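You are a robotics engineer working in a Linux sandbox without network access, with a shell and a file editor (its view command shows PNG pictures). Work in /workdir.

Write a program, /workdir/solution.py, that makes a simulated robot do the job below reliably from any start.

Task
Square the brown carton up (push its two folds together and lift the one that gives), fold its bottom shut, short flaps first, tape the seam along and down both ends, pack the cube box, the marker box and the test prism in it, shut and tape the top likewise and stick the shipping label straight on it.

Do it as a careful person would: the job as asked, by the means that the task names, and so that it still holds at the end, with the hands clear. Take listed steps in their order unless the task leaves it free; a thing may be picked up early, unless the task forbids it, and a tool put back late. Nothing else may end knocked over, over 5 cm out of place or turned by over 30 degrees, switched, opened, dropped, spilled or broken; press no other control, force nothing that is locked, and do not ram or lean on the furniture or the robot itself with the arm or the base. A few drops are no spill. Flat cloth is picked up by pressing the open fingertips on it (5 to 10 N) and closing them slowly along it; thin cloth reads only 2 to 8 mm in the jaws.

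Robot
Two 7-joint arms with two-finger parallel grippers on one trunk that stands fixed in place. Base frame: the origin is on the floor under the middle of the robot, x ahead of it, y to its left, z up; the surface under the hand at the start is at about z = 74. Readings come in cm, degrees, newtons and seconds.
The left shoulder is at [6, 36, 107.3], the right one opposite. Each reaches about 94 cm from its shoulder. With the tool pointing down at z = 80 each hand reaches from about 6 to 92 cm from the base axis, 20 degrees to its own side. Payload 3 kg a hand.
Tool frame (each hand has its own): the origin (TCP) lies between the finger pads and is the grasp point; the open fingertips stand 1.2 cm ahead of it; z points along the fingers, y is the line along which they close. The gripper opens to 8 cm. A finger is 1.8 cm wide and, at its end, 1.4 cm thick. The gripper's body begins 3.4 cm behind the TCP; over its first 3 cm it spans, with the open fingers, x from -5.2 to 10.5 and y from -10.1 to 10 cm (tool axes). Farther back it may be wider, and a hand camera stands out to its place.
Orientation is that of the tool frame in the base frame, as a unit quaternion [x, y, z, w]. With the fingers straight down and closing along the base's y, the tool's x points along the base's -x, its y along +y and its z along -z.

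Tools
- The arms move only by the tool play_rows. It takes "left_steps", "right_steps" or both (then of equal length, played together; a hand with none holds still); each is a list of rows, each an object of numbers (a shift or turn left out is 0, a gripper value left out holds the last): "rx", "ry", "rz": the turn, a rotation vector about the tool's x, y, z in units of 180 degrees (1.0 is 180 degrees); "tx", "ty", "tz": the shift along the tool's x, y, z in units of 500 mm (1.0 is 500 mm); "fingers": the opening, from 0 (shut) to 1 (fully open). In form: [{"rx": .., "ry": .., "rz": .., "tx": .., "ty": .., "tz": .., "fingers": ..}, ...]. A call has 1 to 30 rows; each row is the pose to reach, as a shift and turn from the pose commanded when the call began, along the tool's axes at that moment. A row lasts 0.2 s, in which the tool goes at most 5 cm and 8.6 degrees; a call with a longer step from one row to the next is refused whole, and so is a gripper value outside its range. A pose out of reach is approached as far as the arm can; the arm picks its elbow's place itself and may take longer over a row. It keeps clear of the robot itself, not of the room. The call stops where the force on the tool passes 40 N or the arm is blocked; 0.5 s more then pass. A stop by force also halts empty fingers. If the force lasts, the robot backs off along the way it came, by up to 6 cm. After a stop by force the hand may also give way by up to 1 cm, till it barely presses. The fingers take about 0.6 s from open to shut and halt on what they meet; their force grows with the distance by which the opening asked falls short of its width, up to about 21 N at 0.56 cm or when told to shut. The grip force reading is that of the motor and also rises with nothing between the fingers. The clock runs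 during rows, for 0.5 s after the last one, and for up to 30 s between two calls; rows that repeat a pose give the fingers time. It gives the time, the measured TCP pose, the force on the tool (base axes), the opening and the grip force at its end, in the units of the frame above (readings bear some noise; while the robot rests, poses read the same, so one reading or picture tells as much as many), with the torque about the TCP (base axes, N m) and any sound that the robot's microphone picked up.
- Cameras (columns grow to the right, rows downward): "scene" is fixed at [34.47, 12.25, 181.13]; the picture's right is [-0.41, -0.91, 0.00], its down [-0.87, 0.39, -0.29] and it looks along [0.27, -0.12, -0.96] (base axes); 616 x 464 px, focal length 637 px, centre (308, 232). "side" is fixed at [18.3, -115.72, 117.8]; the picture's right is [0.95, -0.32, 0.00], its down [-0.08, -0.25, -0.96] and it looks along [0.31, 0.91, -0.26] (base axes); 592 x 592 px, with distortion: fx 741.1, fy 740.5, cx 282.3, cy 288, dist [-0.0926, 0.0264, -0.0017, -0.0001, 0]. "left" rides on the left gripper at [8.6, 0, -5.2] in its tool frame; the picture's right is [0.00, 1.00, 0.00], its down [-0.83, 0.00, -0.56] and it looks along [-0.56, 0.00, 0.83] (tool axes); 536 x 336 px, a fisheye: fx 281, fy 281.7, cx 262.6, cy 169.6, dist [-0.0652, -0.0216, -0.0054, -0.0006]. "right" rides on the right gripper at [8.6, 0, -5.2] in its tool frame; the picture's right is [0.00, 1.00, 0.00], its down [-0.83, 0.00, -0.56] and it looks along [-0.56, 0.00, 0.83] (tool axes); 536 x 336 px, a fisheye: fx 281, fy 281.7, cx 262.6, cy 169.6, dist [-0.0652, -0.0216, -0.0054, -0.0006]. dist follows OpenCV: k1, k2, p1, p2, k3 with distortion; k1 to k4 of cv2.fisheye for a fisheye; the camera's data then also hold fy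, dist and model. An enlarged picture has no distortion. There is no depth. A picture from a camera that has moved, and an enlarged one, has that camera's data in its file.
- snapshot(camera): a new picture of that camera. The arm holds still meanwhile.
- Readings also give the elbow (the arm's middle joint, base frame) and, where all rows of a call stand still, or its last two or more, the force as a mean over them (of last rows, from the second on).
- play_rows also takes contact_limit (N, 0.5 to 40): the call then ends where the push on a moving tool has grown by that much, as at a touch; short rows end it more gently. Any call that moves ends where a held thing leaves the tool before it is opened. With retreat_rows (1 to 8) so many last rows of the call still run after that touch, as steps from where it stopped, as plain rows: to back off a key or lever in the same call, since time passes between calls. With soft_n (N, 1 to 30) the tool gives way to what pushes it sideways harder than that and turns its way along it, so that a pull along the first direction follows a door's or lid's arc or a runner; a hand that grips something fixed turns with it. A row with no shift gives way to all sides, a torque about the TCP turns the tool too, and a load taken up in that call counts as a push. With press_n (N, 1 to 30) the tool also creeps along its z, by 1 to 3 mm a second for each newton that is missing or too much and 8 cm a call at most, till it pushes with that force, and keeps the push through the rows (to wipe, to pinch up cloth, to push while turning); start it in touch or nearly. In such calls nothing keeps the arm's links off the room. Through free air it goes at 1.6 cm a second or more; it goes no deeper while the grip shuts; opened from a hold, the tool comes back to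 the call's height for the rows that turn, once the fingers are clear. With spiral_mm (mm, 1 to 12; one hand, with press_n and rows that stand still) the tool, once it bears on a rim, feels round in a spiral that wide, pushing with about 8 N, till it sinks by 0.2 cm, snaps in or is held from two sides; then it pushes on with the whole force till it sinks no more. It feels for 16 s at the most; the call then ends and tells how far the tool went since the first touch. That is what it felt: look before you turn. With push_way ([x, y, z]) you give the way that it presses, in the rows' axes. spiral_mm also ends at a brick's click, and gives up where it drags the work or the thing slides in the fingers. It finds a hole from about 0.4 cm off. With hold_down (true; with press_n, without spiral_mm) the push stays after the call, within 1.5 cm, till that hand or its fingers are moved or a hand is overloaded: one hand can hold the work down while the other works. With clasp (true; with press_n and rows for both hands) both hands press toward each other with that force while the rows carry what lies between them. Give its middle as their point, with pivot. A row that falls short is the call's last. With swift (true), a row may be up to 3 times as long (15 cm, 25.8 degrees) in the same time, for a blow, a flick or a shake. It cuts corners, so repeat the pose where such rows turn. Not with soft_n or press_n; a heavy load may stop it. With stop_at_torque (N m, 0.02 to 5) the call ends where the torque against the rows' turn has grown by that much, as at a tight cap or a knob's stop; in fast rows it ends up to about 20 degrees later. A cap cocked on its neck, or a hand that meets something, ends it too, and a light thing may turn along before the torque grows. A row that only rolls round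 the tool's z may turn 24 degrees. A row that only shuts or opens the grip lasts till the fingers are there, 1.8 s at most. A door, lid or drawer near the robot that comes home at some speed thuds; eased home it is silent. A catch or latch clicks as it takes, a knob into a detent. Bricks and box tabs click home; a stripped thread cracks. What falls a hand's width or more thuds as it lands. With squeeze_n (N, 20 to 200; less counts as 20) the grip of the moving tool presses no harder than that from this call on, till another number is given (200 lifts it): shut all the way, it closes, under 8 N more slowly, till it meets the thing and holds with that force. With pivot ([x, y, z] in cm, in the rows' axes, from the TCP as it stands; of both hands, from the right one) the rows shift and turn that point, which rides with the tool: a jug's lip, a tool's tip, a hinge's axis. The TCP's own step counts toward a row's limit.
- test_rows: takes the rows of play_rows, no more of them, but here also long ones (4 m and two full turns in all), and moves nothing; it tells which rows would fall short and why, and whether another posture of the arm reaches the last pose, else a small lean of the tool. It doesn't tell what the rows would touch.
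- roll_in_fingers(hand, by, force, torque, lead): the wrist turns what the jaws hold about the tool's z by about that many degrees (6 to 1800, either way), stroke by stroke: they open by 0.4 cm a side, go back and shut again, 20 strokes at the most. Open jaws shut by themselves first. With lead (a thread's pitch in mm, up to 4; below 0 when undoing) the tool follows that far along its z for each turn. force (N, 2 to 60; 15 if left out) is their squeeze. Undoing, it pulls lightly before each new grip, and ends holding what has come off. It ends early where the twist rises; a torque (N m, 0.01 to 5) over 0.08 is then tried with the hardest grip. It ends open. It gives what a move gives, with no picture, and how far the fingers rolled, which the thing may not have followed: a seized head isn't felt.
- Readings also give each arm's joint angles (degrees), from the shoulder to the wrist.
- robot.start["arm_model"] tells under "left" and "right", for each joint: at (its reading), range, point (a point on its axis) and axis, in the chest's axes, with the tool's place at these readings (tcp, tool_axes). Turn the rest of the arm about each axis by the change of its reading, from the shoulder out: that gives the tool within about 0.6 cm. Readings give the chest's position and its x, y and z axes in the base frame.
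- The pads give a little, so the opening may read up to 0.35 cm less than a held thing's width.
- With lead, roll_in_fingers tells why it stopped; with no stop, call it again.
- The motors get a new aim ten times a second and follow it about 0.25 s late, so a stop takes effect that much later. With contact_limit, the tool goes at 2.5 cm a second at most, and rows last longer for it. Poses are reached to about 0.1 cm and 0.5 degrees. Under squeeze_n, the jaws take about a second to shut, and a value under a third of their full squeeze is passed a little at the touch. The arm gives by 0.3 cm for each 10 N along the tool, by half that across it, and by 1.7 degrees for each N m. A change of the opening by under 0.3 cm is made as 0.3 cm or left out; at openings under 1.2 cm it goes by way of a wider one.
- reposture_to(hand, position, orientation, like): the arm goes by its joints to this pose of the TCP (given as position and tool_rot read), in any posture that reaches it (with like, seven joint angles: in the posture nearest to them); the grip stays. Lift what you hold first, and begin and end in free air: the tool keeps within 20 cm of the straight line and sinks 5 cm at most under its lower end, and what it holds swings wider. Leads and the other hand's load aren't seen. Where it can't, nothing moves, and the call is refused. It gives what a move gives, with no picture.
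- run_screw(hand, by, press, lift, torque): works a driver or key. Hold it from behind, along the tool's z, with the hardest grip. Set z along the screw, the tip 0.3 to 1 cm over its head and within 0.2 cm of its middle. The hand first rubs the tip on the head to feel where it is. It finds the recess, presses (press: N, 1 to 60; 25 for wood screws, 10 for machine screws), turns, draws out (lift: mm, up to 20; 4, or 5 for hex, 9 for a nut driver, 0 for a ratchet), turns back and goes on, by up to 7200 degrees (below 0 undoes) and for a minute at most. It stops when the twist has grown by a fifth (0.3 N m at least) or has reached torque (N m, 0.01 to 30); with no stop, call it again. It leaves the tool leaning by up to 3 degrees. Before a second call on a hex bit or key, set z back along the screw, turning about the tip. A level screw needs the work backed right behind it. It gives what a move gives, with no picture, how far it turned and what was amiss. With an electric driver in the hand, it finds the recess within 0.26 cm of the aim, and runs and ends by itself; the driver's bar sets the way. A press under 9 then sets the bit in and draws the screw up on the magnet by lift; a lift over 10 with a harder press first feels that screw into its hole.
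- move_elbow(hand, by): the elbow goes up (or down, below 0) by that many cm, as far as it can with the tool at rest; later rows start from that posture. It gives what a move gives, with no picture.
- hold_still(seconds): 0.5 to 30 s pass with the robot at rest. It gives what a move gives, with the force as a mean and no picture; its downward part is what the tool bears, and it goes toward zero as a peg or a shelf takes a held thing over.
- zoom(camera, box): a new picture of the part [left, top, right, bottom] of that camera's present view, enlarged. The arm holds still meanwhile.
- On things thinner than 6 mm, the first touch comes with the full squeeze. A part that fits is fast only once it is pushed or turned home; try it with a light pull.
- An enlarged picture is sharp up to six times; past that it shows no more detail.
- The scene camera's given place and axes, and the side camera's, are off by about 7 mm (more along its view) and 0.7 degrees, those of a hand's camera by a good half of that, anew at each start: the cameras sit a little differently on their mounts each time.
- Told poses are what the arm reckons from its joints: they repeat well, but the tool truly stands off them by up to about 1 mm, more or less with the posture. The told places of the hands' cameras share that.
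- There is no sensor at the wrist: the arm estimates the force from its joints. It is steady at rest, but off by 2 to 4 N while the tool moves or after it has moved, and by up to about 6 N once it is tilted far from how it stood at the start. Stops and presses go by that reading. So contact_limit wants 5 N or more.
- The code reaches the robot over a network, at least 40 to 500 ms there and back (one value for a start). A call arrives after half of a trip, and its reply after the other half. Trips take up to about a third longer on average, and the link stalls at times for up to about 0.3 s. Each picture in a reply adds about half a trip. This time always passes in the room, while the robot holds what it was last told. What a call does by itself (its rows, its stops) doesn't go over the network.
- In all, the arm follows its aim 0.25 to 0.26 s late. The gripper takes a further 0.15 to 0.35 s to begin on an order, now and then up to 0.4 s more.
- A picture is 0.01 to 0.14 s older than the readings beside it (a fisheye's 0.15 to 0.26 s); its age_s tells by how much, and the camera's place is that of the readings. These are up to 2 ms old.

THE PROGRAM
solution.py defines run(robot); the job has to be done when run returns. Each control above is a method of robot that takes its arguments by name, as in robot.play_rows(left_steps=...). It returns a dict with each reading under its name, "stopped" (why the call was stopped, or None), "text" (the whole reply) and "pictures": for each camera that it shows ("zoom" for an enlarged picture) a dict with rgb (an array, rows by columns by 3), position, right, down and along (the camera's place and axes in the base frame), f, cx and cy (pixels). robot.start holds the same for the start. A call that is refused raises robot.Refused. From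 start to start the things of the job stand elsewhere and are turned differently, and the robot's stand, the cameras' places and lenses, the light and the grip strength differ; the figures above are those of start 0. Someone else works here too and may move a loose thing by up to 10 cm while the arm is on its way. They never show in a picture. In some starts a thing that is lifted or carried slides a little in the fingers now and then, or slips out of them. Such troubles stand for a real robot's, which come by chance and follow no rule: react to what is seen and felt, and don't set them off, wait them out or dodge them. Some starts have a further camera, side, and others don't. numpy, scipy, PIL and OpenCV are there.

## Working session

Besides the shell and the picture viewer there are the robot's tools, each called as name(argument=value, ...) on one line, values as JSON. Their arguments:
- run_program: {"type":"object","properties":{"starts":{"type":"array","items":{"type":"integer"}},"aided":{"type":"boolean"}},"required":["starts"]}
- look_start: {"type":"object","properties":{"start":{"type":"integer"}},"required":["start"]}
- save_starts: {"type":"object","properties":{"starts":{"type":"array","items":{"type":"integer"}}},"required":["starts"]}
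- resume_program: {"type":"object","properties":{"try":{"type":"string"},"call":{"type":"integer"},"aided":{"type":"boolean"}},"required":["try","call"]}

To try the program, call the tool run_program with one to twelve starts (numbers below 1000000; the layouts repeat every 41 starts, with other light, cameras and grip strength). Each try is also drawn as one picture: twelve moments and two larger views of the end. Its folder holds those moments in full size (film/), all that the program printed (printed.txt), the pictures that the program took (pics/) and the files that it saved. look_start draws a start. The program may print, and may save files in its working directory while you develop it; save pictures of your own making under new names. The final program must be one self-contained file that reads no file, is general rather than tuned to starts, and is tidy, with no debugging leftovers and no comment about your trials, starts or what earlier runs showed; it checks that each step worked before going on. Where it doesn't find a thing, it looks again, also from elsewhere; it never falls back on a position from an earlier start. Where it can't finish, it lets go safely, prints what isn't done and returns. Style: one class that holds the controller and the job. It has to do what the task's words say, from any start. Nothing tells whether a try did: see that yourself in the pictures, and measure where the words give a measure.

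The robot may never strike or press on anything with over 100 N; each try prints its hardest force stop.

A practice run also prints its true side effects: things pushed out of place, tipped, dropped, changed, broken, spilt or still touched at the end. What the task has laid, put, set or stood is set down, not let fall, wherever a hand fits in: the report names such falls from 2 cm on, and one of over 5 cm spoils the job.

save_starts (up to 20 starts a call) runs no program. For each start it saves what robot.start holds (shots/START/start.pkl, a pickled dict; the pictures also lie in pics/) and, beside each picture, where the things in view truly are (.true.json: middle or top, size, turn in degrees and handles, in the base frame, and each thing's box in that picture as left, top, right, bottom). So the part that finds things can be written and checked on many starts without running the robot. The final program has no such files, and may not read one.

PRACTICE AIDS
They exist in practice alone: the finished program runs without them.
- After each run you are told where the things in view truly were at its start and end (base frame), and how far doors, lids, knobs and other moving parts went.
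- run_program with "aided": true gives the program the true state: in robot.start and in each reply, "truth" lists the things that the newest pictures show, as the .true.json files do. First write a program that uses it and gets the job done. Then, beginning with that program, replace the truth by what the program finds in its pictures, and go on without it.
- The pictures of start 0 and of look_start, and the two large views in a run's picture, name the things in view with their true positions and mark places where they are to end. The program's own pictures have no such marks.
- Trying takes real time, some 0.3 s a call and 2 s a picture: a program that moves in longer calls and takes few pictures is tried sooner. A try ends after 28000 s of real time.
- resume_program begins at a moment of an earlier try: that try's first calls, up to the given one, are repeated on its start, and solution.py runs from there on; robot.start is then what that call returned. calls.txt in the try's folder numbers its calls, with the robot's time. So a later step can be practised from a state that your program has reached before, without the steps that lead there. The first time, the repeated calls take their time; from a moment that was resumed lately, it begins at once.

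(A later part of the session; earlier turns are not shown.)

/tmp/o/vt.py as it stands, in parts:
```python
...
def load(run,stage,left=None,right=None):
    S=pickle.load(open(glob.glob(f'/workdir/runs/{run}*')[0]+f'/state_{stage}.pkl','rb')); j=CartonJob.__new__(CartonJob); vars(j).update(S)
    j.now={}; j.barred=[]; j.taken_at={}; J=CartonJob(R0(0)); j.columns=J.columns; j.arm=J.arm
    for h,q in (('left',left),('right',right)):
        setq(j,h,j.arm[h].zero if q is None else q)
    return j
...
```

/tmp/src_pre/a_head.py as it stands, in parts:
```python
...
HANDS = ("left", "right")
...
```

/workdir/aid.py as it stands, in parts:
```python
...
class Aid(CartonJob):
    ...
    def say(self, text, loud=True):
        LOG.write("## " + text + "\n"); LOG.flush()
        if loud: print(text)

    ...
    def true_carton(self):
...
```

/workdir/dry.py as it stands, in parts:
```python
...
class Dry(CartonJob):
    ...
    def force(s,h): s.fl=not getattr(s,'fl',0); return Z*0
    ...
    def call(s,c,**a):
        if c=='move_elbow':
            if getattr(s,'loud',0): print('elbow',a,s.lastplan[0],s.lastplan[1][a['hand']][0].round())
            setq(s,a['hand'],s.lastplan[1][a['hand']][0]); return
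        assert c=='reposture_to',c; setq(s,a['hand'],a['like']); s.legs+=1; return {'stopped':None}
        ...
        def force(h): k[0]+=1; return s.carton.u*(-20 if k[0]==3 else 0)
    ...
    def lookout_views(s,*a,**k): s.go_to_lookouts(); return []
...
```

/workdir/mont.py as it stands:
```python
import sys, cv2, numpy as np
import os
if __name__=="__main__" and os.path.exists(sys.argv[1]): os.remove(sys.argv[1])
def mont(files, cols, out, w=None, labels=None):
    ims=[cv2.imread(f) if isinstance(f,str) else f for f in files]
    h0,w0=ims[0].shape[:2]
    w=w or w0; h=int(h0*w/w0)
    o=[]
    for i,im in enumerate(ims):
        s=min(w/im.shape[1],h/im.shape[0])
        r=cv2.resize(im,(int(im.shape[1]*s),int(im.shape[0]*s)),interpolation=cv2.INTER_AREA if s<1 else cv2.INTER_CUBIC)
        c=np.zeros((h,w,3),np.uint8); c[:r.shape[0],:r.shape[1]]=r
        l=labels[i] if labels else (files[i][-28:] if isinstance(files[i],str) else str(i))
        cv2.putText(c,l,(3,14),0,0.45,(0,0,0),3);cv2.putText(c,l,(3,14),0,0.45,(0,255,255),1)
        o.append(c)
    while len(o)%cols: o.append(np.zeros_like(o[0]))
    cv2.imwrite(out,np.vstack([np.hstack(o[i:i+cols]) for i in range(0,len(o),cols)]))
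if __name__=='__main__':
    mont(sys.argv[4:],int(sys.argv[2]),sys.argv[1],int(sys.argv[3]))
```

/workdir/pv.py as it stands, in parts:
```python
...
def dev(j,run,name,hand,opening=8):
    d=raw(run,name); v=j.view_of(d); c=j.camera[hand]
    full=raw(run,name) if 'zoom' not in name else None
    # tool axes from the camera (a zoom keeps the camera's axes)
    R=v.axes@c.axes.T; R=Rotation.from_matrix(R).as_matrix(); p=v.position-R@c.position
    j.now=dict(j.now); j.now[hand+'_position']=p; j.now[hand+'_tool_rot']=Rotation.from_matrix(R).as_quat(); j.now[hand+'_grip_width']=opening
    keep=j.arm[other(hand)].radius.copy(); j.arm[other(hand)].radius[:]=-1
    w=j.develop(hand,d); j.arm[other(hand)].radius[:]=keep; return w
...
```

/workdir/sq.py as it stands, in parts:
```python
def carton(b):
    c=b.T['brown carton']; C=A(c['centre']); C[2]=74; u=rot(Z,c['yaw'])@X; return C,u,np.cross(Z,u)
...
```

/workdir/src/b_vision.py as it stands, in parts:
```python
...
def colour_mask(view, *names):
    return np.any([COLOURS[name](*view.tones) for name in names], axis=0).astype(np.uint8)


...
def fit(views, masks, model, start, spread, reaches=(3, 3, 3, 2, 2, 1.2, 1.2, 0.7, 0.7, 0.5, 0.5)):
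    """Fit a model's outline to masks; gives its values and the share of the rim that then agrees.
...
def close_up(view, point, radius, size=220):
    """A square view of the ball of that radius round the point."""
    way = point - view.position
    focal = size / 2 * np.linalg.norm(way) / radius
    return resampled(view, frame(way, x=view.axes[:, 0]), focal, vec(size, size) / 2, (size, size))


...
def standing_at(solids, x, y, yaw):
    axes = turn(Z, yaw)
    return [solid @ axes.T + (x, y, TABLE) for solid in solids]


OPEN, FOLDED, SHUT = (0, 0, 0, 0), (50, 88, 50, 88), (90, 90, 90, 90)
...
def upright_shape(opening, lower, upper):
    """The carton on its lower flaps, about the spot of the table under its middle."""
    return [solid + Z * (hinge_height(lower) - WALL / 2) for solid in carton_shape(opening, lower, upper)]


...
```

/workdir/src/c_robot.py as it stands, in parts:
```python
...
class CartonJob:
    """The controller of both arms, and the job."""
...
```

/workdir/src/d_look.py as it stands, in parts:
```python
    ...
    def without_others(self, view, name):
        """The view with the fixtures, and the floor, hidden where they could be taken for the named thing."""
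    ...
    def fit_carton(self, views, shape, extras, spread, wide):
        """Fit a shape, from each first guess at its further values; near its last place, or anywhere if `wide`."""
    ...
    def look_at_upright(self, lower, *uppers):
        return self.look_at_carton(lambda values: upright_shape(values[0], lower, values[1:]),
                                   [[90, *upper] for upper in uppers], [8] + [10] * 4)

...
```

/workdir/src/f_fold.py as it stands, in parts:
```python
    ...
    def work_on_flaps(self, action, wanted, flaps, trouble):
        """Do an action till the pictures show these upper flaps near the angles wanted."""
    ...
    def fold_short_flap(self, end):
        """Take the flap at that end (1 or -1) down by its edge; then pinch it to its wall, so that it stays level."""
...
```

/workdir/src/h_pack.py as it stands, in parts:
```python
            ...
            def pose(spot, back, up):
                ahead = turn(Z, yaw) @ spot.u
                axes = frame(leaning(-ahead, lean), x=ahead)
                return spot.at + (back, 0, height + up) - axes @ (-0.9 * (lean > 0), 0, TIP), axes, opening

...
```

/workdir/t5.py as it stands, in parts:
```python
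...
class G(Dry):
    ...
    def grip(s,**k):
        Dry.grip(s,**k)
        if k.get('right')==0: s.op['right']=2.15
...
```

View /workdir/v/b.png

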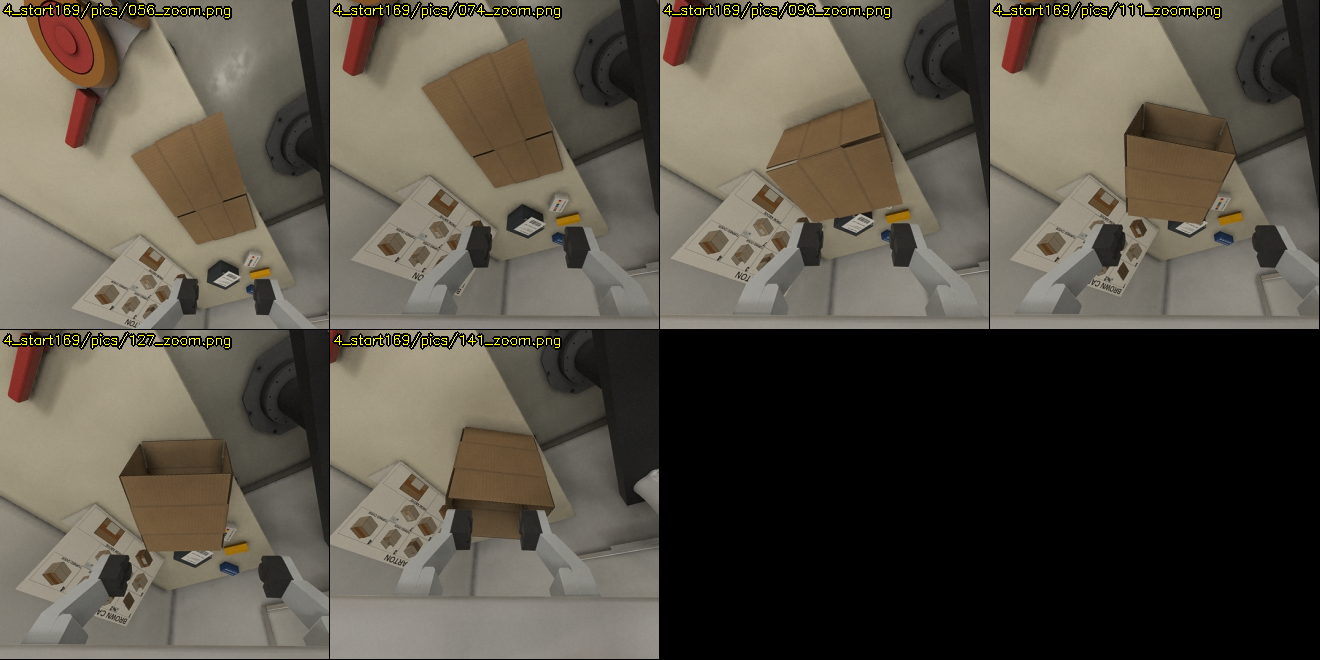

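```bash
cd /workdir && cat > x19.py <<'E'

def _fold(self):
    self.aim = {h: self.pose(h) for h in HANDS}
    self.look_at_upright(self.lower, (-47, 90, -47, 0))
    self.say("est %s y%.1f f%s | %s" % (self.carton.at, self.carton.yaw, self.carton.flaps, self.true_carton()))
    mv = self.move
    def spy(**k):
        mv(**k)
        if k.get("step") in (0.4, 0.9):
            self.call("snapshot", camera="scene"); self.call("snapshot", camera="right")
            self.say("%d at %s F%s | %s" % (self.ncall, (self.pose("right")[0] - self.carton.at) @ self.carton.axes, self.force("right"), self.true_carton()))
    self.move = spy
    try: self.work_on_flaps(lambda: self.fold_short_flap(-1), SHUT, [3], "no")
    finally: del self.move
Aid.fold_short_flaps = _fold
E
./mk from=095_start169:splay first=short last=short x19.py; grep "saw" runs/095_start169/log.txt | tail -4
```

```text
resume 095_start169 call 109
## saw [ 53.3 -12.6] y-40.6 o88.2 f[ 0. -1.  1.  1.] s0.95 | C[47.7, -18.8, 87.1] y-40 t90 I[53.0, -12.6, 91.6] w[86.8] b0,0,-0,-0 t1,-,-,-0 
## saw [ 53.4 -12.6] y-40.5 o86.8 f[-43.   0. -49.   1.] s0.88 | C[47.7, -18.6, 87.1] y-40 t90 I[53.0, -12.4, 91.6] w[86.7] b-46,0,-48,-0 t1,-,-,-0 
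## saw [ 54.3 -13.6] y-41.1 o89.1 f[-43.  91. -47.  -1.] s0.90 | C[48.8, -19.9, 87.1] y-41 t90 I[54.1, -13.7, 91.6] w[89.2] b-46,92,-48,-0 t0,-,-,-0 
## saw [ 53.5 -12.5] y-39.0 o88.3 f[-43.  91. -47.  91.] s0.88 | C[48.0, -18.9, 87.1] y-39 t90 I[53.2, -12.5, 91.6] w[88.3] b-46,91,-48,92 t1,-,1,-0 
```

resume_program(try="094_start169", call=134, aided=true)

```text
start 169: the program ran to its end; ended at 391 s after 24 calls; force stops 1, the hardest at 42 N; side effects: none; picture: runs/096_start169/film.png
truly, at the start (base frame, cm): brown carton middle [57.9, -16.7, 74.2], turned -106.0 degrees; cube box middle [51.6, 9.0, 75.5], turned 46.0 degrees; brown carton inside top [53.6, -15.4, 82.3], turned -106.0 degrees; marker box middle [62.2, 37.2, 75.7], turned -66.0 degrees; test prism middle [52.4, 21.8, 75.8], turned 83.0 degrees; shipping label middle [65.4, 10.0, 81.5], turned -70.0 degrees; brown carton back top flap middle [62.2, -34.5, 75.1], turned to 0.0 degrees (shut 90.0, open 0.0); brown carton front top flap middle [66.7, -19.2, 74.2], turned to 0.0 degrees (shut 90.0, open 0.0); brown carton left top flap middle [67.1, -16.2, 74.8], turned to 0.0 degrees (shut 90.0, open 0.0); brown carton back wall middle [53.5, -32.0, 75.1], turned to 178.0 degrees (shut 90.0, open 0.0); brown carton left wall middle [58.7, -13.8, 74.8], turned to 2.0 degrees (shut 90.0, open 0.0); brown carton right top flap middle [61.0, -37.3, 74.5], turned to -0.0 degrees (shut 90.0, open 0.0); label feeder middle [67.8, 10.9, 77.7], turned -70.0 degrees; brown carton right wall middle [52.6, -34.9, 74.5], turned to 2.0 degrees (shut 90.0, open 0.0); brown carton back bottom flap middle [44.7, -29.5, 75.1], turned to 0.0 degrees (shut 90.0, open 0.0);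 brown carton left bottom flap middle [50.3, -11.3, 74.8], turned to 0.0 degrees (shut 90.0, open 0.0)
truly, at the end (base frame, cm): brown carton middle [48.0, -19.1, 87.1], turned -40.0 degrees; cube box middle [51.6, 9.0, 75.5], turned 46.0 degrees; brown carton inside top [53.2, -12.8, 91.6], turned -40.0 degrees; marker box middle [62.2, 37.2, 75.7], turned -66.0 degrees; test prism middle [52.4, 21.8, 75.8], turned 83.0 degrees; shipping label middle [65.4, 10.0, 81.5], turned -70.0 degrees; brown carton front bottom flap middle [46.1, -21.3, 95.0], turned to -46.0 degrees (shut 90.0, open 0.0); brown carton left bottom flap middle [47.8, -8.3, 91.7], turned to 92.3 degrees (shut 90.0, open 0.0); brown carton left wall middle [44.7, -5.7, 87.1], turned to 89.1 degrees (shut 90.0, open 0.0); brown carton back bottom flap middle [60.6, -4.4, 95.0], turned to -47.4 degrees (shut 90.0, open 0.0); brown carton right bottom flap middle [58.8, -17.4, 91.7], turned to 91.8 degrees (shut 90.0, open 0.0); brown carton back wall middle [58.6, -6.7, 87.1], turned to 90.9 degrees (shut 90.0, open 0.0); brown carton right wall middle [61.9, -20.0, 87.1], turned to 89.1 degrees (shut 90.0, open 0.0); brown carton left top flap middle [44.7, -5.7, 78.4], turned to 0.2 degrees (shut 90.0, open 0.0); brown carton front top flap middle [48.0, -19.0, 78.0], turned to 0.7 degrees (shut 90.0, open 0.0); brown carton back top flap middle [58.6, -6.7, 78.0], turned to 0.9 degrees (shut 90.0, open 0.0)
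truly, parts that move: brown carton back top flap turns from 90 (shut) to 0 (open) degrees: 0 at the start, 0 to 1.9 on the way, 0.9 at the end; brown carton front top flap turns from 90 (shut) to 0 (open) degrees: 0 at the start, -0.3 to 1.5 on the way, 0.7 at the end; brown carton left top flap turns from 90 (shut) to 0 (open) degrees: 0 at the start, 0 to 0.2 on the way, 0.2 at the end; brown carton back wall turns from 90 (shut) to 0 (open) degrees: 178 at the start, 45 to 178 on the way, 90.9 at the end; brown carton left wall turns from 90 (shut) to 0 (open) degrees: 2 at the start, 2 to 135 on the way, 89.1 at the end; brown carton right top flap turns from 90 (shut) to 0 (open) degrees: -0 at the start, -0.1 to -0 on the way, -0.1 at the end; brown carton right wall turns from 90 (shut) to 0 (open) degrees: 2 at the start, 2 to 135 on the way, 89.1 at the end; brown carton back bottom flap turns from 90 (shut) to 0 (open) degrees: 0 at the start, -93.8 to 0.4 on the way, -47.4 at the end
est [ 54.1 -13.5  74. ] y-41.0 f[-44.2  90.  -46.9  -0.4] | C[48.6, -19.8, 87.1] y-41 t90 I[53.9, -13.7, 91.6] w[89.5] b-46,92,-48,0 t1,-,-,0 
118 at [-11.9   2.2  27.1] F[ 1.3 -2.  18.6] | C[48.7, -19.7, 87.1] y-41 t90 I[54.0, -13.5, 91.6] w[89.5] b-46,92,-48,0 t-0,-,2,0 
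122 at [-5.2  2.1 25.6] F[2.  0.4 1.6] | C[48.5, -19.6, 87.1] y-41 t90 I[53.8, -13.5, 91.6] w[89.7] b-46,92,-48,57 t1,-,1,0 
126 at [-10.    2.2  15.5] F[-2.4  3.1  9.9] | C[48.9, -19.9, 87.1] y-41 t90 I[54.2, -13.7, 91.6] w[89.4] b-46,92,-47,152 t1,-,1,0 
done: short 133
```

```bash
cd /workdir && cat pv.py; cat src/b_vision.py | sed -n 95,249p; sed -n 1,110p src/d_look.py; python - <<'E'
import glob
for d in sorted(glob.glob('/workdir/runs/08[24]_*')+glob.glob('/workdir/runs/09[24]_*')):
    L=[l.split() for l in open(d+'/calls.txt') if l[0].isdigit()]
    t=[float(l[1]) for l in L]
    print(d[14:],sum(1 for i in range(1,len(L)) if L[i][3]=='hold_still' and 8<t[i]-t[i-1]<9.9),sum(1 for i in range(1,len(L)) if L[i][3]=='hold_still' and 10<t[i]-t[i-1]<12),end=' | ')
E
```

```text
"""develop saved pictures of a try offline"""
from vt import *
import json
def raw(run,name):
    f=f'/workdir/runs/{run}/pics/{name}'; d=json.load(open(f+'.json')); d['rgb']=cv2.imread(f+'.png')[:,:,::-1].copy(); return d
def dev(j,run,name,hand,opening=8):
    d=raw(run,name); v=j.view_of(d); c=j.camera[hand]
    full=raw(run,name) if 'zoom' not in name else None
    # tool axes from the camera (a zoom keeps the camera's axes)
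    R=v.axes@c.axes.T; R=Rotation.from_matrix(R).as_matrix(); p=v.position-R@c.position
    j.now=dict(j.now); j.now[hand+'_position']=p; j.now[hand+'_tool_rot']=Rotation.from_matrix(R).as_quat(); j.now[hand+'_grip_width']=opening
    keep=j.arm[other(hand)].radius.copy(); j.arm[other(hand)].radius[:]=-1
    w=j.develop(hand,d); j.arm[other(hand)].radius[:]=keep; return w
def job(run,n):
    j=CartonJob(R0(n)); 
    for h in HANDS: j.now=dict(j.now); j.now[h+'_joint angles']=j.lookout_posture(h,vec(55,-10,0))
    return j
    model(values, view) gives convex solids; `spread` is how far each value may be from `start`.
    """
    start, spread = np.asarray(start, float), np.asarray(spread, float)
    values, agree = start.copy(), 0.0
    for reach in reaches:
        rows, misses = [], []
        for view, mask in zip(views, masks):
            solids = model(values, view)
            drawn, at, a, b, share, normal = outline(view, solids)
            if len(at) < 8:
                continue
            points = np.vstack(solids)
            scale = view.focal[0] / np.mean((points - view.position) @ view.axes[:, 2])
            offsets = np.linspace(-reach, reach, 21) * scale
            lines = at[:, None] + normal[:, None] * offsets[:, None]
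            misses.append(sample((mask - drawn) * (1 - view.hidden), lines).mean(1) * 2 * reach)
            pixels, slopes = project(view, points), []
            for nudge in np.eye(len(values)) * 0.02:
                moved = (project(view, np.vstack(model(values + nudge, view))) - pixels) / 0.02 / scale
                slopes.append(((moved[a] * (1 - share) + moved[b] * share) * normal).sum(1))
            rows.append(np.transpose(slopes))
        if not rows:
            return start, 0.0
        rows, misses = np.vstack(rows), np.concatenate(misses)
        weight = 1 / (1 + (misses / (0.3 * reach if reach < 1 else reach)) ** 2) ** 2 / reach ** 2
        values += np.linalg.solve((rows.T * weight) @ rows + np.diag(spread ** -2),
                                  (rows.T * weight) @ misses + (start - values) / spread ** 2)
        agree = np.mean(np.abs(misses) < 0.6 * reach)
    return values, agree


def resampled(view, axes, focal, centre, size):
    """The view as a pinhole camera at the same place would see it."""
    new = SimpleNamespace(**{**vars(view), "axes": axes, "focal": vec(focal, focal), "centre": centre, "dist": None})
    flat = (np.stack(np.meshgrid(np.arange(size[0]), np.arange(size[1])), -1) - centre) / focal
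    pixels = project(view, view.position + 50 * (flat @ axes[:, :2].T + axes[:, 2]))
    new.rgb, new.tones = sample(view.rgb, pixels), [sample(tone, pixels) for tone in view.tones]
    new.hidden = sample(view.hidden, pixels, 1.0)
    return new


def close_up(view, point, radius, size=220):
    """A square view of the ball of that radius round the point."""
    way = point - view.position
    focal = size / 2 * np.linalg.norm(way) / radius
    return resampled(view, frame(way, x=view.axes[:, 0]), focal, vec(size, size) / 2, (size, size))


def overhead(view):
    """A view straight down in which a pixel shows the same spot of the table for every camera."""
    centre = (view.position[:2] - (15, -90))[::-1] * 3
    return resampled(view, np.column_stack([-Y, -X, -Z]), 3 * (view.position[2] - TABLE), (480, 330) - centre,
                     (480, 330))


# ---------------------------------------------------------------- shapes, as lists of convex solids

def cuboid(low, high):
    return corners(block(np.add(low, high) / 2, np.eye(3), np.subtract(high, low)))


def disc(x, y, radius, *heights):
    return np.array([(x + radius * cos(a), y + radius * sin(a), z) for a in range(0, 360, 15) for z in heights])


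def standing_at(solids, x, y, yaw):
    axes = turn(Z, yaw)
    return [solid @ axes.T + (x, y, TABLE) for solid in solids]


OPEN, FOLDED, SHUT = (0, 0, 0, 0), (50, 88, 50, 88), (90, 90, 90, 90)


def carton_shape(opening, lower, upper):
    """Walls and flaps about the carton's middle: x along it, y across, z toward the upper flaps.

    Walls count from the one at -y, anticlockwise; a flap's angle is 90 when it is folded shut.
    """
    slant = WIDTH * vec(cos(opening), sin(opening), 0) / 2
    ends = [i * LENGTH / 2 * X + j * slant for i, j in ((-1, -1), (1, -1), (1, 1), (-1, 1))]
    solids = []
    for i in range(4):
        a, b = ends[i], ends[(i + 1) % 4]
        along = (b - a) / (LENGTH, WIDTH)[i % 2]
        out, half, width = vec(along[1], -along[0], 0), WALL / 2 - CARD * (i % 2), (FLAP, SHORT_FLAP)[i % 2]
        solids.append(np.array([p + out * d + Z * z for p in (a, b) for d in (0, CARD) for z in (-half, half)]))
        for sign, angle in ((-1, lower[i]), (1, upper[i])):
            way, face = sign * Z * cos(angle) - out * sin(angle), out * cos(angle) + sign * Z * sin(angle)
            solids.append(np.array([p + sign * half * Z + way * r + face * d for p in (a + 0.3 * along, b - 0.3 * along)
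                                    for r in (0, width) for d in (0, CARD)]))
    return solids


def lying_shape(opening, far=OPEN):
    """The carton on its long wall, about the middle of that wall on the table."""
    lift = vec(WIDTH / 2 * cos(opening), 0, WIDTH / 2 * sin(opening) + CARD)
    return [solid[:, [0, 2, 1]] + lift for solid in carton_shape(opening, OPEN, far)]


def upright_shape(opening, lower, upper):
    """The carton on its lower flaps, about the spot of the table under its middle."""
    return [solid + Z * (hinge_height(lower) - WALL / 2) for solid in carton_shape(opening, lower, upper)]


def hinge_height(lower):
    """Height of the upper long flaps' folds above the table."""
    return WALL + (CARD if lower == SHUT else FLAP + 0.1)


# Each item: length, width, height, colours, shape.
ITEMS = {
    "marker box": (9.0, 4.6, 3.4, ("blue",), [cuboid((-4.5, -2.3, 0), (4.5, 2.3, 3.4))]),
    "test prism": (10.0, 4.2, 3.6, ("yellow",),
                   [np.array([(x, 2.1 * cos(a), 1.8 + 2.1 * sin(a)) for x in (-5, 5) for a in range(0, 360, 60)])]),
    "cube box": (8.2, 5.4, 3.0, ("white",), [cuboid((-4.1, -2.7, 2.8), (4.1, 2.7, 3.0))]),
}

# The items in the order of packing: the height at which each is held, its place along the seam, the height of what
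# it is set on, and the roll of the hand that gets it there past the end walls.
PACKING = {
    "cube box": SimpleNamespace(grip=2.3, along=-2.1, floor=CARD, roll=18),
    "marker box": SimpleNamespace(grip=2.6, along=0.4, floor=CARD, roll=0),
    "test prism": SimpleNamespace(grip=2.0, along=0.4, floor=CARD + 3.4, roll=0),
}
PACKING_LEAN = 20.0

# The tape gun's frame has its origin in the handle's middle, x toward the nose and z along the roller.
GUN_LEVEL = 2.9
GUN_RED = [cuboid((-6.3, -1, GUN_LEVEL - 1.35), (6.3, 1, GUN_LEVEL + 1.35)), disc(12.3, 2.8, 3.4, 2 * GUN_LEVEL)]
GUN_ROLL = disc(12.3, 2.8, 4.8, 0.5, 2 * GUN_LEVEL - 0.5)
ROLLER, ROLLER_RADIUS = vec(23.4, -3.45, 0), 1.3
GUN_BALANCE = vec(10, 1.7, 0)
GUN_GRIP = vec(5, 0, 0.3), frame(leaning(-X, 24), x=X)


def gun_boxes(gun):
    """The lying gun as obstacles: handle, roll and nose."""
    parts = (((0, 0, 2.3), 0, (13, 2.4, 4.6)), ((12.6, 2.7, 2.9), 0, (10, 10, 5.8)),
             ((12.6, 2.7, 2.9), 45, (10, 10, 5.8)), ((20.7, -1.8, 2.9), -25, (9, 3.6, 5.8)))
    return [block(gun.at + gun.axes @ at, gun.axes @ turn(Z, yaw), size) for at, yaw, size in parts]


def gun_balls(grip):
    """Spheres, in the tool frame, that cover the gun when the tool has this pose in the gun's frame."""
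    parts = ((-5, 0, 1.9), (-1, 0, 1.9), (10.2, 2.7, 3.3), (12.6, 5.1, 3.3), (15, 2.7, 3.3), (12.6, 0.3, 3.3),
             (19, -1.5, 3.1), (22.5, -2.7, 3.2))
    return [((vec(x, y, 0) - grip[0]) @ grip[1], radius) for x, y, radius in parts]


# The label lies on its feeder with its free end toward +x; the leaflet leans back toward +x.
LABEL_LENGTH, LABEL_WIDTH, FEEDER_HEIGHT = 11.4, 7.6, 7.5
LABEL_SHAPE = [cuboid((-LABEL_LENGTH / 2, -LABEL_WIDTH / 2, FEEDER_HEIGHT),
                      (LABEL_LENGTH / 2, LABEL_WIDTH / 2, FEEDER_HEIGHT))]
LEAFLET = block((7.65, 0, 13.25), turn(Y, 30), (0.4, 42, 30.6))

    # ------------------------------------------------------------ seeing

    @staticmethod
    def view_of(picture):
        dist = vec(*picture["dist"]) if picture.get("model") == "fisheye" else None
        return SimpleNamespace(position=vec(*picture["position"]), rgb=np.ascontiguousarray(picture["rgb"]), dist=dist,
                               axes=np.column_stack([unit(picture[key]) for key in ("right", "down", "along")]),
                               focal=vec(picture["f"], picture.get("fy", picture["f"])),
                               centre=vec(picture["cx"], picture["cy"]))

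    def camera_of(self, hand, picture):
        """A hand's camera in its tool frame, with the table's colour and the error of its mount, both still unknown."""
        view, (position, axes) = self.view_of(picture), self.pose(hand)
        view.position, view.axes = axes.T @ (view.position - position), axes.T @ view.axes
        view.table, view.error = None, np.zeros(6)
        return view

    @staticmethod
    def corrected(view, error):
        """The view of a camera that sits off its told place by a shift (cm) and a turn (degrees) in the tool frame."""
        twist = Rotation.from_rotvec(np.radians(view.tool @ error[3:])).as_matrix()
        return SimpleNamespace(**{**vars(view), "position": view.position + view.tool @ error[:3],
                                  "axes": twist @ view.axes})

    def picture(self, hand, point=None, radius=None):
        """A view from a hand's camera: all of it, or the ball of that radius round the point, enlarged."""
        camera, (position, axes) = self.camera[hand], self.pose(hand)
        box = None
        if radius:
            local = axes.T @ (point - position)
            size = vec(*camera.rgb.shape[1::-1])
            half = size / size[1] * camera.focal[0] * np.arctan(radius / np.linalg.norm(local - camera.position))
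            middle = np.clip(project(camera, local), half, size - half)
            box = [int(v) for v in (*(middle - half), *(middle + half))] if half[1] < 0.35 * size[1] else None
        if box:
            picture = self.call("zoom", camera=hand, box=box)["pictures"]["zoom"]
        else:
            picture = self.call("snapshot", camera=hand)["pictures"][hand]
        return self.develop(hand, picture)

    def develop(self, hand, picture):
        """Add the tones to a picture, and the part of it that the robot, or an item in its hand, hides."""
        camera, view = self.camera[hand], self.view_of(picture)
        position, view.tool = self.pose(hand)
        view.hand = hand
        view = self.corrected(view, camera.error)
        hidden = np.zeros(view.rgb.shape[:2], np.uint8)
        if view.dist is not None:
            hidden[:] = 1
            cv2.circle(hidden, np.int32(view.centre).tolist(), int(0.9 * view.focal[0]), 0, -1)
        inner = self.opening(hand) / 2 - 0.2
        for side in (1, -1):
            for low, high in (((-1.2, inner, -1.5), (1.2, inner + 2.2, 1.5)),
                              ((-1.6, inner + 0.6, -3.6), (1.6, inner + 3.6, -0.5)),
                              ((-3, 0, -6), (3, 10.3, -3.2))):
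                pixels = project(view, position + cuboid(low, high) * (1, side, 1) @ view.tool.T)
                cv2.fillConvexPoly(hidden, cv2.convexHull(np.int32(np.clip(pixels, -5000, 5000))), 1)
        balls = {each: list(zip(arm_balls(arm, self.joints(each)), arm.radius)) for each, arm in self.arm.items()}
        for ball, radius in balls[other(hand)] + balls[hand][-8:] * (self.held[hand] in ITEMS):
            if unit(ball - view.position) @ view.axes[:, 2] > 0.3:
                rim = disc(0, 0, radius + 1, 0) @ frame(ball - view.position, x=view.axes[:, 0]).T + ball
                cv2.fillConvexPoly(hidden, np.int32(np.clip(project(view, rim), -5000, 5000)), 1)
        view.hidden = hidden.astype(np.float32)
        if camera.table is None:
            camera.table = self.table_colour(view)
        view.tones = tones(view.rgb, camera.table)
        return view

    @staticmethod
    def table_colour(view):
        """The commonest bright colour on the middle of the table."""
        spots = np.array([[(x, y, TABLE) for x in np.arange(55, 72, 0.5)] for y in np.arange(-60, 42, 0.5)])
        pixels = project(view, spots)
        colours = sample(cv2.blur(view.rgb, (3, 3)), pixels)[sample(view.hidden, pixels, 1.0) < 0.5].astype(float) + 1
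        colours = colours[colours[:, 1] > np.median(colours[:, 1])]
        warmth = np.log(colours[:, 0] / colours[:, 2])
        counts, edges = np.histogram(warmth, np.arange(-0.5, 1, 0.02))
        return np.median(colours[np.abs(warmth - edges[counts.argmax()] - 0.01) < 0.04], axis=0)

    @staticmethod
    def filled_mask(view, colours, gap):
        """A colour mask with print, other holes and gaps of that many pixels filled."""
        mask = cv2.morphologyEx(colour_mask(view, *colours), cv2.MORPH_OPEN, np.ones((3, 3), np.uint8))
        mask = cv2.morphologyEx(mask, cv2.MORPH_CLOSE, cv2.getStructuringElement(cv2.MORPH_ELLIPSE, (gap | 1,) * 2))
        contours = cv2.findContours(mask, cv2.RETR_EXTERNAL, cv2.CHAIN_APPROX_SIMPLE)[0]
        return cv2.drawContours(mask, contours, -1, 1, -1)

    def search(self, views, name, shape, colours, area, yaws, near=None):
        """Find a rigid thing on the table by its colours; gives its place, or None."""
        points = np.vstack(shape)
        middle = (points.min(0) + points.max(0)) / 2
        radius = np.linalg.norm(points - middle, axis=1).max()
        seeds = []
        for view in views:
            top = self.without_others(overhead(view), name)
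            mask = self.filled_mask(top, colours, 1) * (top.hidden < 0.5)
            for blob in blobs(cv2.morphologyEx(mask, cv2.MORPH_CLOSE, np.ones((7, 7), np.uint8)), 9 * area * 0.35)[:6]:
                spot = on_level(top, blob.mean(0), TABLE + middle[2])
                close = near is None or np.linalg.norm((spot - near)[:2]) < 20
                if close and len(blob) < 9 * area * 5 and self.on_table(spot):
                    seeds += [spot] * all(np.linalg.norm(spot - seed) > 0.4 * radius for seed in seeds)
        best, best_score = None, 0.0
        for seed in seeds:
            parts = [self.without_others(close_up(view, seed, radius * 1.3 + 3, 150), name) for view in views]
            parts = sorted(parts, key=lambda part: part.hidden.mean() + np.linalg.norm(part.position - seed) / 100)[:3]
            masks = [self.filled_mask(part, colours, int(55 / radius)) for part in parts]
            shown = 1 - np.array([part.hidden for part in parts])

            def model(values, _=None):
                return standing_at(shape, *values)
082_start103 4 3 | 082_start105 4 3 | 082_start107 4 3 | 082_start108 4 3 | 082_start109 4 3 | 082_start111 4 3 | 082_start115 4 3 | 082_start116 4 3 | 082_start118 4 3 | 082_start119 4 3 | 082_start120 4 3 | 082_start40 4 3 | 084_start104 4 3 | 084_start106 4 3 | 084_start112 4 3 | 084_start117 4 3 | 084_start121 4 3 | 084_start122 4 3 | 084_start81 4 3 | 084_start84 4 3 | 084_start90 4 3 | 084_start93 4 3 | 084_start94 4 3 | 084_start95 4 3 | 092_start123 4 3 | 092_start124 4 3 | 092_start126 4 3 | 092_start128 2 1 | 092_start129 4 3 | 092_start130 4 3 | 092_start137 4 3 | 092_start140 2 1 | 092_start141 4 3 | 092_start151 4 3 | 092_start154 4 3 | 092_start155 4 3 | 094_start127 4 3 | 094_start132 4 3 | 094_start133 4 3 |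 094_start138 4 3 | 094_start139 4 3 | 094_start142 4 3 | 094_start143 4 3 | 094_start156 4 3 | 094_start158 4 3 | 094_start161 4 3 | 094_start169 6 3 | 094_start181 4 3 | 
```

```bash
cd /workdir && cat vt.py | head -40; cat > t8.py <<'E'
from pv import *
import pickle
S=pickle.load(open('runs/095_start169/state_splay.pkl','rb'))
j=CartonJob.__new__(CartonJob); vars(j).update(S)
V=pickle.load(open('runs/095_start169/views.pkl','rb')); j.now=V[-1][4]
run='094_start169'
ims=[]
for a,b in (('169','170'),('186','188'),('203','204'),('220','221')):
    views=[dev(j,run,a+'_zoom','left',0),dev(j,run,b+'_zoom','right',6.5)]
    sh=lambda v: upright_shape(v[0],OPEN,v[1:])
    for e in ([90,-44,90,-47,0],[90,-44,0,-47,0],[90,-44,90,-47,90]):
        parts=[j.without_others(close_up(v,j.carton.at+Z*13,27,150),'carton') for v in views]
        val,ag=fit(parts,[colour_mask(p,'brown') for p in parts],lambda v,_:standing_at(sh(v[3:]),*v[:3]),[*j.carton.at[:2],j.carton.yaw,*e],[8,8,25,8,10,10,10,10])
        c=j.fit_carton(views,sh,[e],[8]+[10]*4,False)
        print(a,e,'coarse %.3f'%ag,val[4:].round(),'fine %.3f'%c.score,c.at[:2].round(1),c.flaps.round())
E
OMP_NUM_THREADS=1 python t8.py
```

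```text
"""offline harness for survey pictures"""
import pickle,glob,time,numpy as np,cv2
from mont import mont
np.set_printoptions(precision=2,suppress=True,linewidth=170)
src=''.join(open(f).read() for f in sorted(glob.glob('/workdir/src/*.py')))
exec(compile(src,'job','exec'),globals())
class R0:
    def __init__(s,n): s.start=pickle.load(open(f'/workdir/shots/{n%41}/start.pkl','rb'))
def survey(n):
    d=pickle.load(open(f'/workdir/runs/038_start{n}/survey.pkl','rb')); j=CartonJob(R0(n)); V=[]
    for h,p,T,r in d: j.now=r; V.append(j.develop(h,p))
    return j,V,d[-1][2]
def show(view,solids=None,mask=None):
    im=view.rgb[:,:,::-1].copy(); im[view.hidden>.5]//=2
    if mask is not None: cv2.drawContours(im,cv2.findContours(np.uint8(mask),cv2.RETR_LIST,cv2.CHAIN_APPROX_NONE)[0],-1,(255,0,255),1)
    if solids is not None:
        for p in outline(view,solids)[1]: cv2.circle(im,np.int32(p+.5).tolist(),0,(0,255,0),-1)
    return im
def load(run,stage,left=None,right=None):
    S=pickle.load(open(glob.glob(f'/workdir/runs/{run}*')[0]+f'/state_{stage}.pkl','rb')); j=CartonJob.__new__(CartonJob); vars(j).update(S)
    j.now={}; j.barred=[]; j.taken_at={}; J=CartonJob(R0(0)); j.columns=J.columns; j.arm=J.arm
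    for h,q in (('left',left),('right',right)):
        setq(j,h,j.arm[h].zero if q is None else q)
    return j
def setq(j,h,q):
    q=np.array(q,float); p,R=tool_pose(j.arm[h],q); j.now[h+'_joint angles']=q; j.now[h+'_position']=p; j.now[h+'_tool_rot']=Rotation.from_matrix(R).as_quat(); j.now[h+'_grip_width']=4; j.aim[h]=(p,R)
def why(j,tr):
    o=''
    for h,t in tr.items():
        arm=j.arm[h]; m=np.minimum(t-arm.limits[:,0],arm.limits[:,1]-t); g=j.room_gap(h,t,LINK_BALLS)
        o+=f"{h[0]}{t[0].round().astype(int).tolist()} margin {m.min():.0f}(j{m.min(0).argmin()+1}) gap {g.min():.1f}@{g.argmin()} sp {np.abs(np.diff(t,axis=0)).max():.0f} | "
    if len(tr)==2:
        G=ball_gap(arm_balls(j.arm['left'],tr['left']),j.arm['left'].radius,arm_balls(j.arm['right'],tr['right']),j.arm['right'].radius); G[:,LINK_BALLS:,LINK_BALLS:]=G[:,LINK_BALLS-3:,-8:]=G[:,-8:,LINK_BALLS-3:]=99
        i=np.unravel_index(G.argmin(),G.shape); o+=f'mutual {G.min():.1f} at {[int(a) for a in i]} of {len(G)}'
    return o
169 [90, -44, 90, -47, 0] coarse 0.929 [-43.  90. -47.  -0.] fine 0.910 [ 54.1 -13.5] [-44.  90. -47.  -1.]
169 [90, -44, 0, -47, 0] coarse 0.899 [-43.   1. -47.  -0.] fine 0.893 [ 54.1 -13.5] [-43.  11. -47.  -1.]
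169 [90, -44, 90, -47, 90] coarse 0.879 [-42.  91. -47.  90.] fine 0.839 [ 54.  -13.5] [-43.  90. -47.  90.]
186 [90, -44, 90, -47, 0] coarse 0.924 [-43.  90. -46.  -0.] fine 0.931 [ 54.8 -14.3] [-45.  90. -47.  -1.]
186 [90, -44, 0, -47, 0] coarse 0.880 [-43.   2. -46.  -1.] fine 0.903 [ 54.8 -14.3] [-43.  13. -47.  -1.]
186 [90, -44, 90, -47, 90] coarse 0.840 [-43.  90. -46.  90.] fine 0.826 [ 54.7 -14.2] [-44.  90. -46.  89.]
203 [90, -44, 90, -47, 0] coarse 0.932 [-44.  90. -46.  -0.] fine 0.942 [ 55.7 -15.2] [-45.  90. -47.   0.]
203 [90, -44, 0, -47, 0] coarse 0.876 [-43.   1. -47.  -0.] fine 0.923 [ 55.7 -15.2] [-44.  15. -46.   1.]
203 [90, -44, 90, -47, 90] coarse 0.856 [-44.  90. -47.  90.] fine 0.811 [ 55.6 -15.1] [-44.  90. -46.  89.]
220 [90, -44, 90, -47, 0] coarse 0.854 [-43.  90. -47.  17.] fine 0.893 [ 55.1 -14.2] [-45.  90. -47.  26.]
220 [90, -44, 0, -47, 0] coarse 0.839 [-43.   1. -47.  16.] fine 0.831 [ 55.1 -14.2] [-43.   2. -47.  26.]
220 [90, -44, 90, -47, 90] coarse 0.944 [-45.  90. -46.  90.] fine 0.907 [ 55.1 -14.2] [-44.  90. -47.  92.]
```

```bash
cd /workdir && sed -n 1,60p runs/094_start169/calls.txt | awk '{printf "%s:%s:%s  ", $1,$2,substr($4,1,4)}'; echo; echo; sed -n 1,60p runs/095_start169/calls.txt | awk '{printf "%s:%s:%s  ", $1,$2,substr($4,1,4)}'; echo; python mont.py v/b.png 3 440 runs/094_start169/pics/{018_right,031_right,039_zoom,056_zoom}.png runs/094_start169/film/0[12]*; cat > x19.py <<'E'

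def _fold(self):
    self.aim = {h: self.pose(h) for h in HANDS}
    self.look_at_upright(self.lower, (-47, 90, -47, 0))
    sh = lambda v: upright_shape(v[0], OPEN, v[1:])
    for o in (0, 8):
        self.grip(left=o)
        views = self.lookout_views(self.carton.at + 13 * Z, 21)
        for e in ([90, -44, 90, -47, 0], [90, -44, 0, -47, 0], [90, -44, 90, -47, 90]):
            parts = [self.without_others(close_up(v, self.carton.at + Z * 13, 27, 150), 'carton') for v in views]
            val, ag = fit(parts, [colour_mask(p, 'brown') for p in parts], lambda v, _: standing_at(sh(v[3:]), *v[:3]), [*self.carton.at[:2], self.carton.yaw, *e], [8, 8, 25, 8, 10, 10, 10, 10])
            self.say("open %d %s coarse %.3f %s" % (o, e, ag, val[4:].round()))
Aid.fold_short_flaps = _fold
E
./mk from=095_start169:splay first=short last=short x19.py
```

```text
1:3.3:play  2:3.5:snap  3:3.9:snap  4:6.6:play  5:6.8:snap  6:7.2:snap  7:9.8:repo  8:12.4:repo  9:13.7:hold  10:14.0:snap  11:14.4:snap  12:19.3:repo  13:21.6:repo  14:22.9:play  15:23.2:snap  16:25.5:repo  17:28.1:play  18:29.9:play  19:36.6:play  20:40.8:play  21:42.7:play  22:44.3:play  23:45.8:repo  24:47.5:play  25:47.8:snap  26:49.1:repo  27:51.7:repo  28:54.0:repo  29:55.2:hold  30:55.5:zoom  31:55.9:zoom  32:59.1:repo  33:61.1:repo  34:63.8:repo  35:65.6:play  36:67.5:play  37:70.0:play  38:71.7:play  39:73.9:repo  40:75.9:repo  41:78.4:repo  42:79.7:hold  43:79.9:zoom  44:80.3:zoom  45:84.5:repo  46:86.9:repo  47:88.9:play  48:90.9:play  49:93.5:play  50:97.5:play  51:100.5:play  52:105.2:play  53:107.7:repo  54:109.7:repo  55:111.0:hold  56:111.3:zoom  57:111.7:zoom  58:116.0:repo  59:118.4:repo  60:120.3:play  

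1:3.3:play  2:3.5:snap  3:3.9:snap  4:6.6:play  5:6.9:snap  6:7.2:snap  7:9.8:repo  8:12.5:repo  9:13.7:hold  10:14.0:snap  11:14.4:snap  12:19.1:repo  13:21.3:repo  14:22.7:play  15:22.9:snap  16:25.2:repo  17:27.8:play  18:29.6:play  19:36.3:play  20:40.5:play  21:42.3:play  22:43.9:play  23:45.3:repo  24:47.0:play  25:47.3:snap  26:48.7:repo  27:51.1:repo  28:53.3:repo  29:54.6:hold  30:54.9:zoom  31:55.3:zoom  32:58.6:repo  33:60.6:repo  34:63.3:repo  35:65.0:play  36:67.0:play  37:69.4:play  38:71.2:play  39:73.4:repo  40:75.4:repo  41:77.9:repo  42:79.2:hold  43:79.5:zoom  44:79.8:zoom  45:84.2:repo  46:86.5:repo  47:88.4:play  48:90.4:play  49:93.0:play  50:99.8:play  51:103.7:play  52:108.1:play  53:138.9:hold  54:143.1:play  55:144.4:play  56:146.8:repo  57:149.4:repo  58:150.7:hold  59:150.9:zoom  60:151.3:zoom  
resume 095_start169 call 109
```

resume_program(try="094_start169", call=134, aided=true)

```text
start 169: the program ran to its end; ended at 353 s after 14 calls; force stops 0; side effects: none; picture: runs/097_start169/film.png
truly, at the start (base frame, cm): brown carton middle [57.9, -16.7, 74.2], turned -106.0 degrees; cube box middle [51.6, 9.0, 75.5], turned 46.0 degrees; brown carton inside top [53.6, -15.4, 82.3], turned -106.0 degrees; marker box middle [62.2, 37.2, 75.7], turned -66.0 degrees; test prism middle [52.4, 21.8, 75.8], turned 83.0 degrees; shipping label middle [65.4, 10.0, 81.5], turned -70.0 degrees; brown carton back top flap middle [62.2, -34.5, 75.1], turned to 0.0 degrees (shut 90.0, open 0.0); brown carton front top flap middle [66.7, -19.2, 74.2], turned to 0.0 degrees (shut 90.0, open 0.0); brown carton left top flap middle [67.1, -16.2, 74.8], turned to 0.0 degrees (shut 90.0, open 0.0); brown carton back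 wall middle [53.5, -32.0, 75.1], turned to 178.0 degrees (shut 90.0, open 0.0); brown carton left wall middle [58.7, -13.8, 74.8], turned to 2.0 degrees (shut 90.0, open 0.0); brown carton right top flap middle [61.0, -37.3, 74.5], turned to -0.0 degrees (shut 90.0, open 0.0); label feeder middle [67.8, 10.9, 77.7], turned -70.0 degrees; brown carton right wall middle [52.6, -34.9, 74.5], turned to 2.0 degrees (shut 90.0, open 0.0); brown carton back bottom flap middle [44.7, -29.5, 75.1], turned to 0.0 degrees (shut 90.0, open 0.0); brown carton left bottom flap middle [50.3, -11.3, 74.8], turned to 0.0 degrees (shut 90.0, open 0.0)
truly, at the end (base frame, cm): brown carton middle [48.6, -19.8, 87.1], turned -41.0 degrees; cube box middle [51.6, 9.0, 75.5], turned 46.0 degrees; brown carton inside top [53.9, -13.7, 91.6], turned -41.0 degrees; marker box middle [62.2, 37.2, 75.7], turned -66.0 degrees; test prism middle [52.4, 21.8, 75.8], turned 83.0 degrees; shipping label middle [65.4, 10.0, 81.5], turned -70.0 degrees; brown carton front bottom flap middle [46.6, -22.0, 95.0], turned to -46.1 degrees (shut 90.0, open 0.0); brown carton left bottom flap middle [45.6, -6.3, 95.9], turned to 0.2 degrees (shut 90.0, open 0.0); brown carton left wall middle [45.6, -6.3, 87.1], turned to 89.5 degrees (shut 90.0, open 0.0); brown carton back bottom flap middle [61.4, -5.3, 95.0], turned to -47.5 degrees (shut 90.0, open 0.0); brown carton right bottom flap middle [59.4, -18.4, 91.7], turned to 92.2 degrees (shut 90.0, open 0.0); brown carton back wall middle [59.4, -7.6, 87.1], turned to 90.5 degrees (shut 90.0, open 0.0); brown carton right wall middle [62.4, -21.0, 87.1], turned to 89.5 degrees (shut 90.0, open 0.0); brown carton left top flap middle [45.6, -6.3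, 78.4], turned to 0.2 degrees (shut 90.0, open 0.0); brown carton front top flap middle [48.6, -19.8, 78.0], turned to 0.7 degrees (shut 90.0, open 0.0)
truly, parts that move: brown carton back top flap turns from 90 (shut) to 0 (open) degrees: 0 at the start, 0 to 0 on the way, 0 at the end; brown carton front top flap turns from 90 (shut) to 0 (open) degrees: 0 at the start, 0 to 0.7 on the way, 0.7 at the end; brown carton left top flap turns from 90 (shut) to 0 (open) degrees: 0 at the start, 0 to 0.2 on the way, 0.2 at the end; brown carton back wall turns from 90 (shut) to 0 (open) degrees: 178 at the start, 90.5 to 178 on the way, 90.5 at the end; brown carton left wall turns from 90 (shut) to 0 (open) degrees: 2 at the start, 2 to 89.5 on the way, 89.5 at the end; brown carton right top flap turns from 90 (shut) to 0 (open) degrees: -0 at the start, -0 to -0 on the way, -0 at the end; brown carton right wall turns from 90 (shut) to 0 (open) degrees: 2 at the start, 2 to 89.5 on the way, 89.5 at the end; brown carton back bottom flap turns from 90 (shut) to 0 (open) degrees: 0 at the start, -47.5 to 0 on the way, -47.5 at the end
open 0 [90, -44, 90, -47, 0] coarse 0.908 [-43.  91. -46.  -0.]
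open 0 [90, -44, 0, -47, 0] coarse 0.853 [-43.   3. -46.  -0.]
open 0 [90, -44, 90, -47, 90] coarse 0.850 [-43.  91. -46.  90.]
open 8 [90, -44, 90, -47, 0] coarse 0.926 [-45.  91. -46.  -0.]
open 8 [90, -44, 0, -47, 0] coarse 0.799 [-45.   2. -47.  -1.]
open 8 [90, -44, 90, -47, 90] coarse 0.844 [-44.  91. -46.  90.]
done: short 123
```

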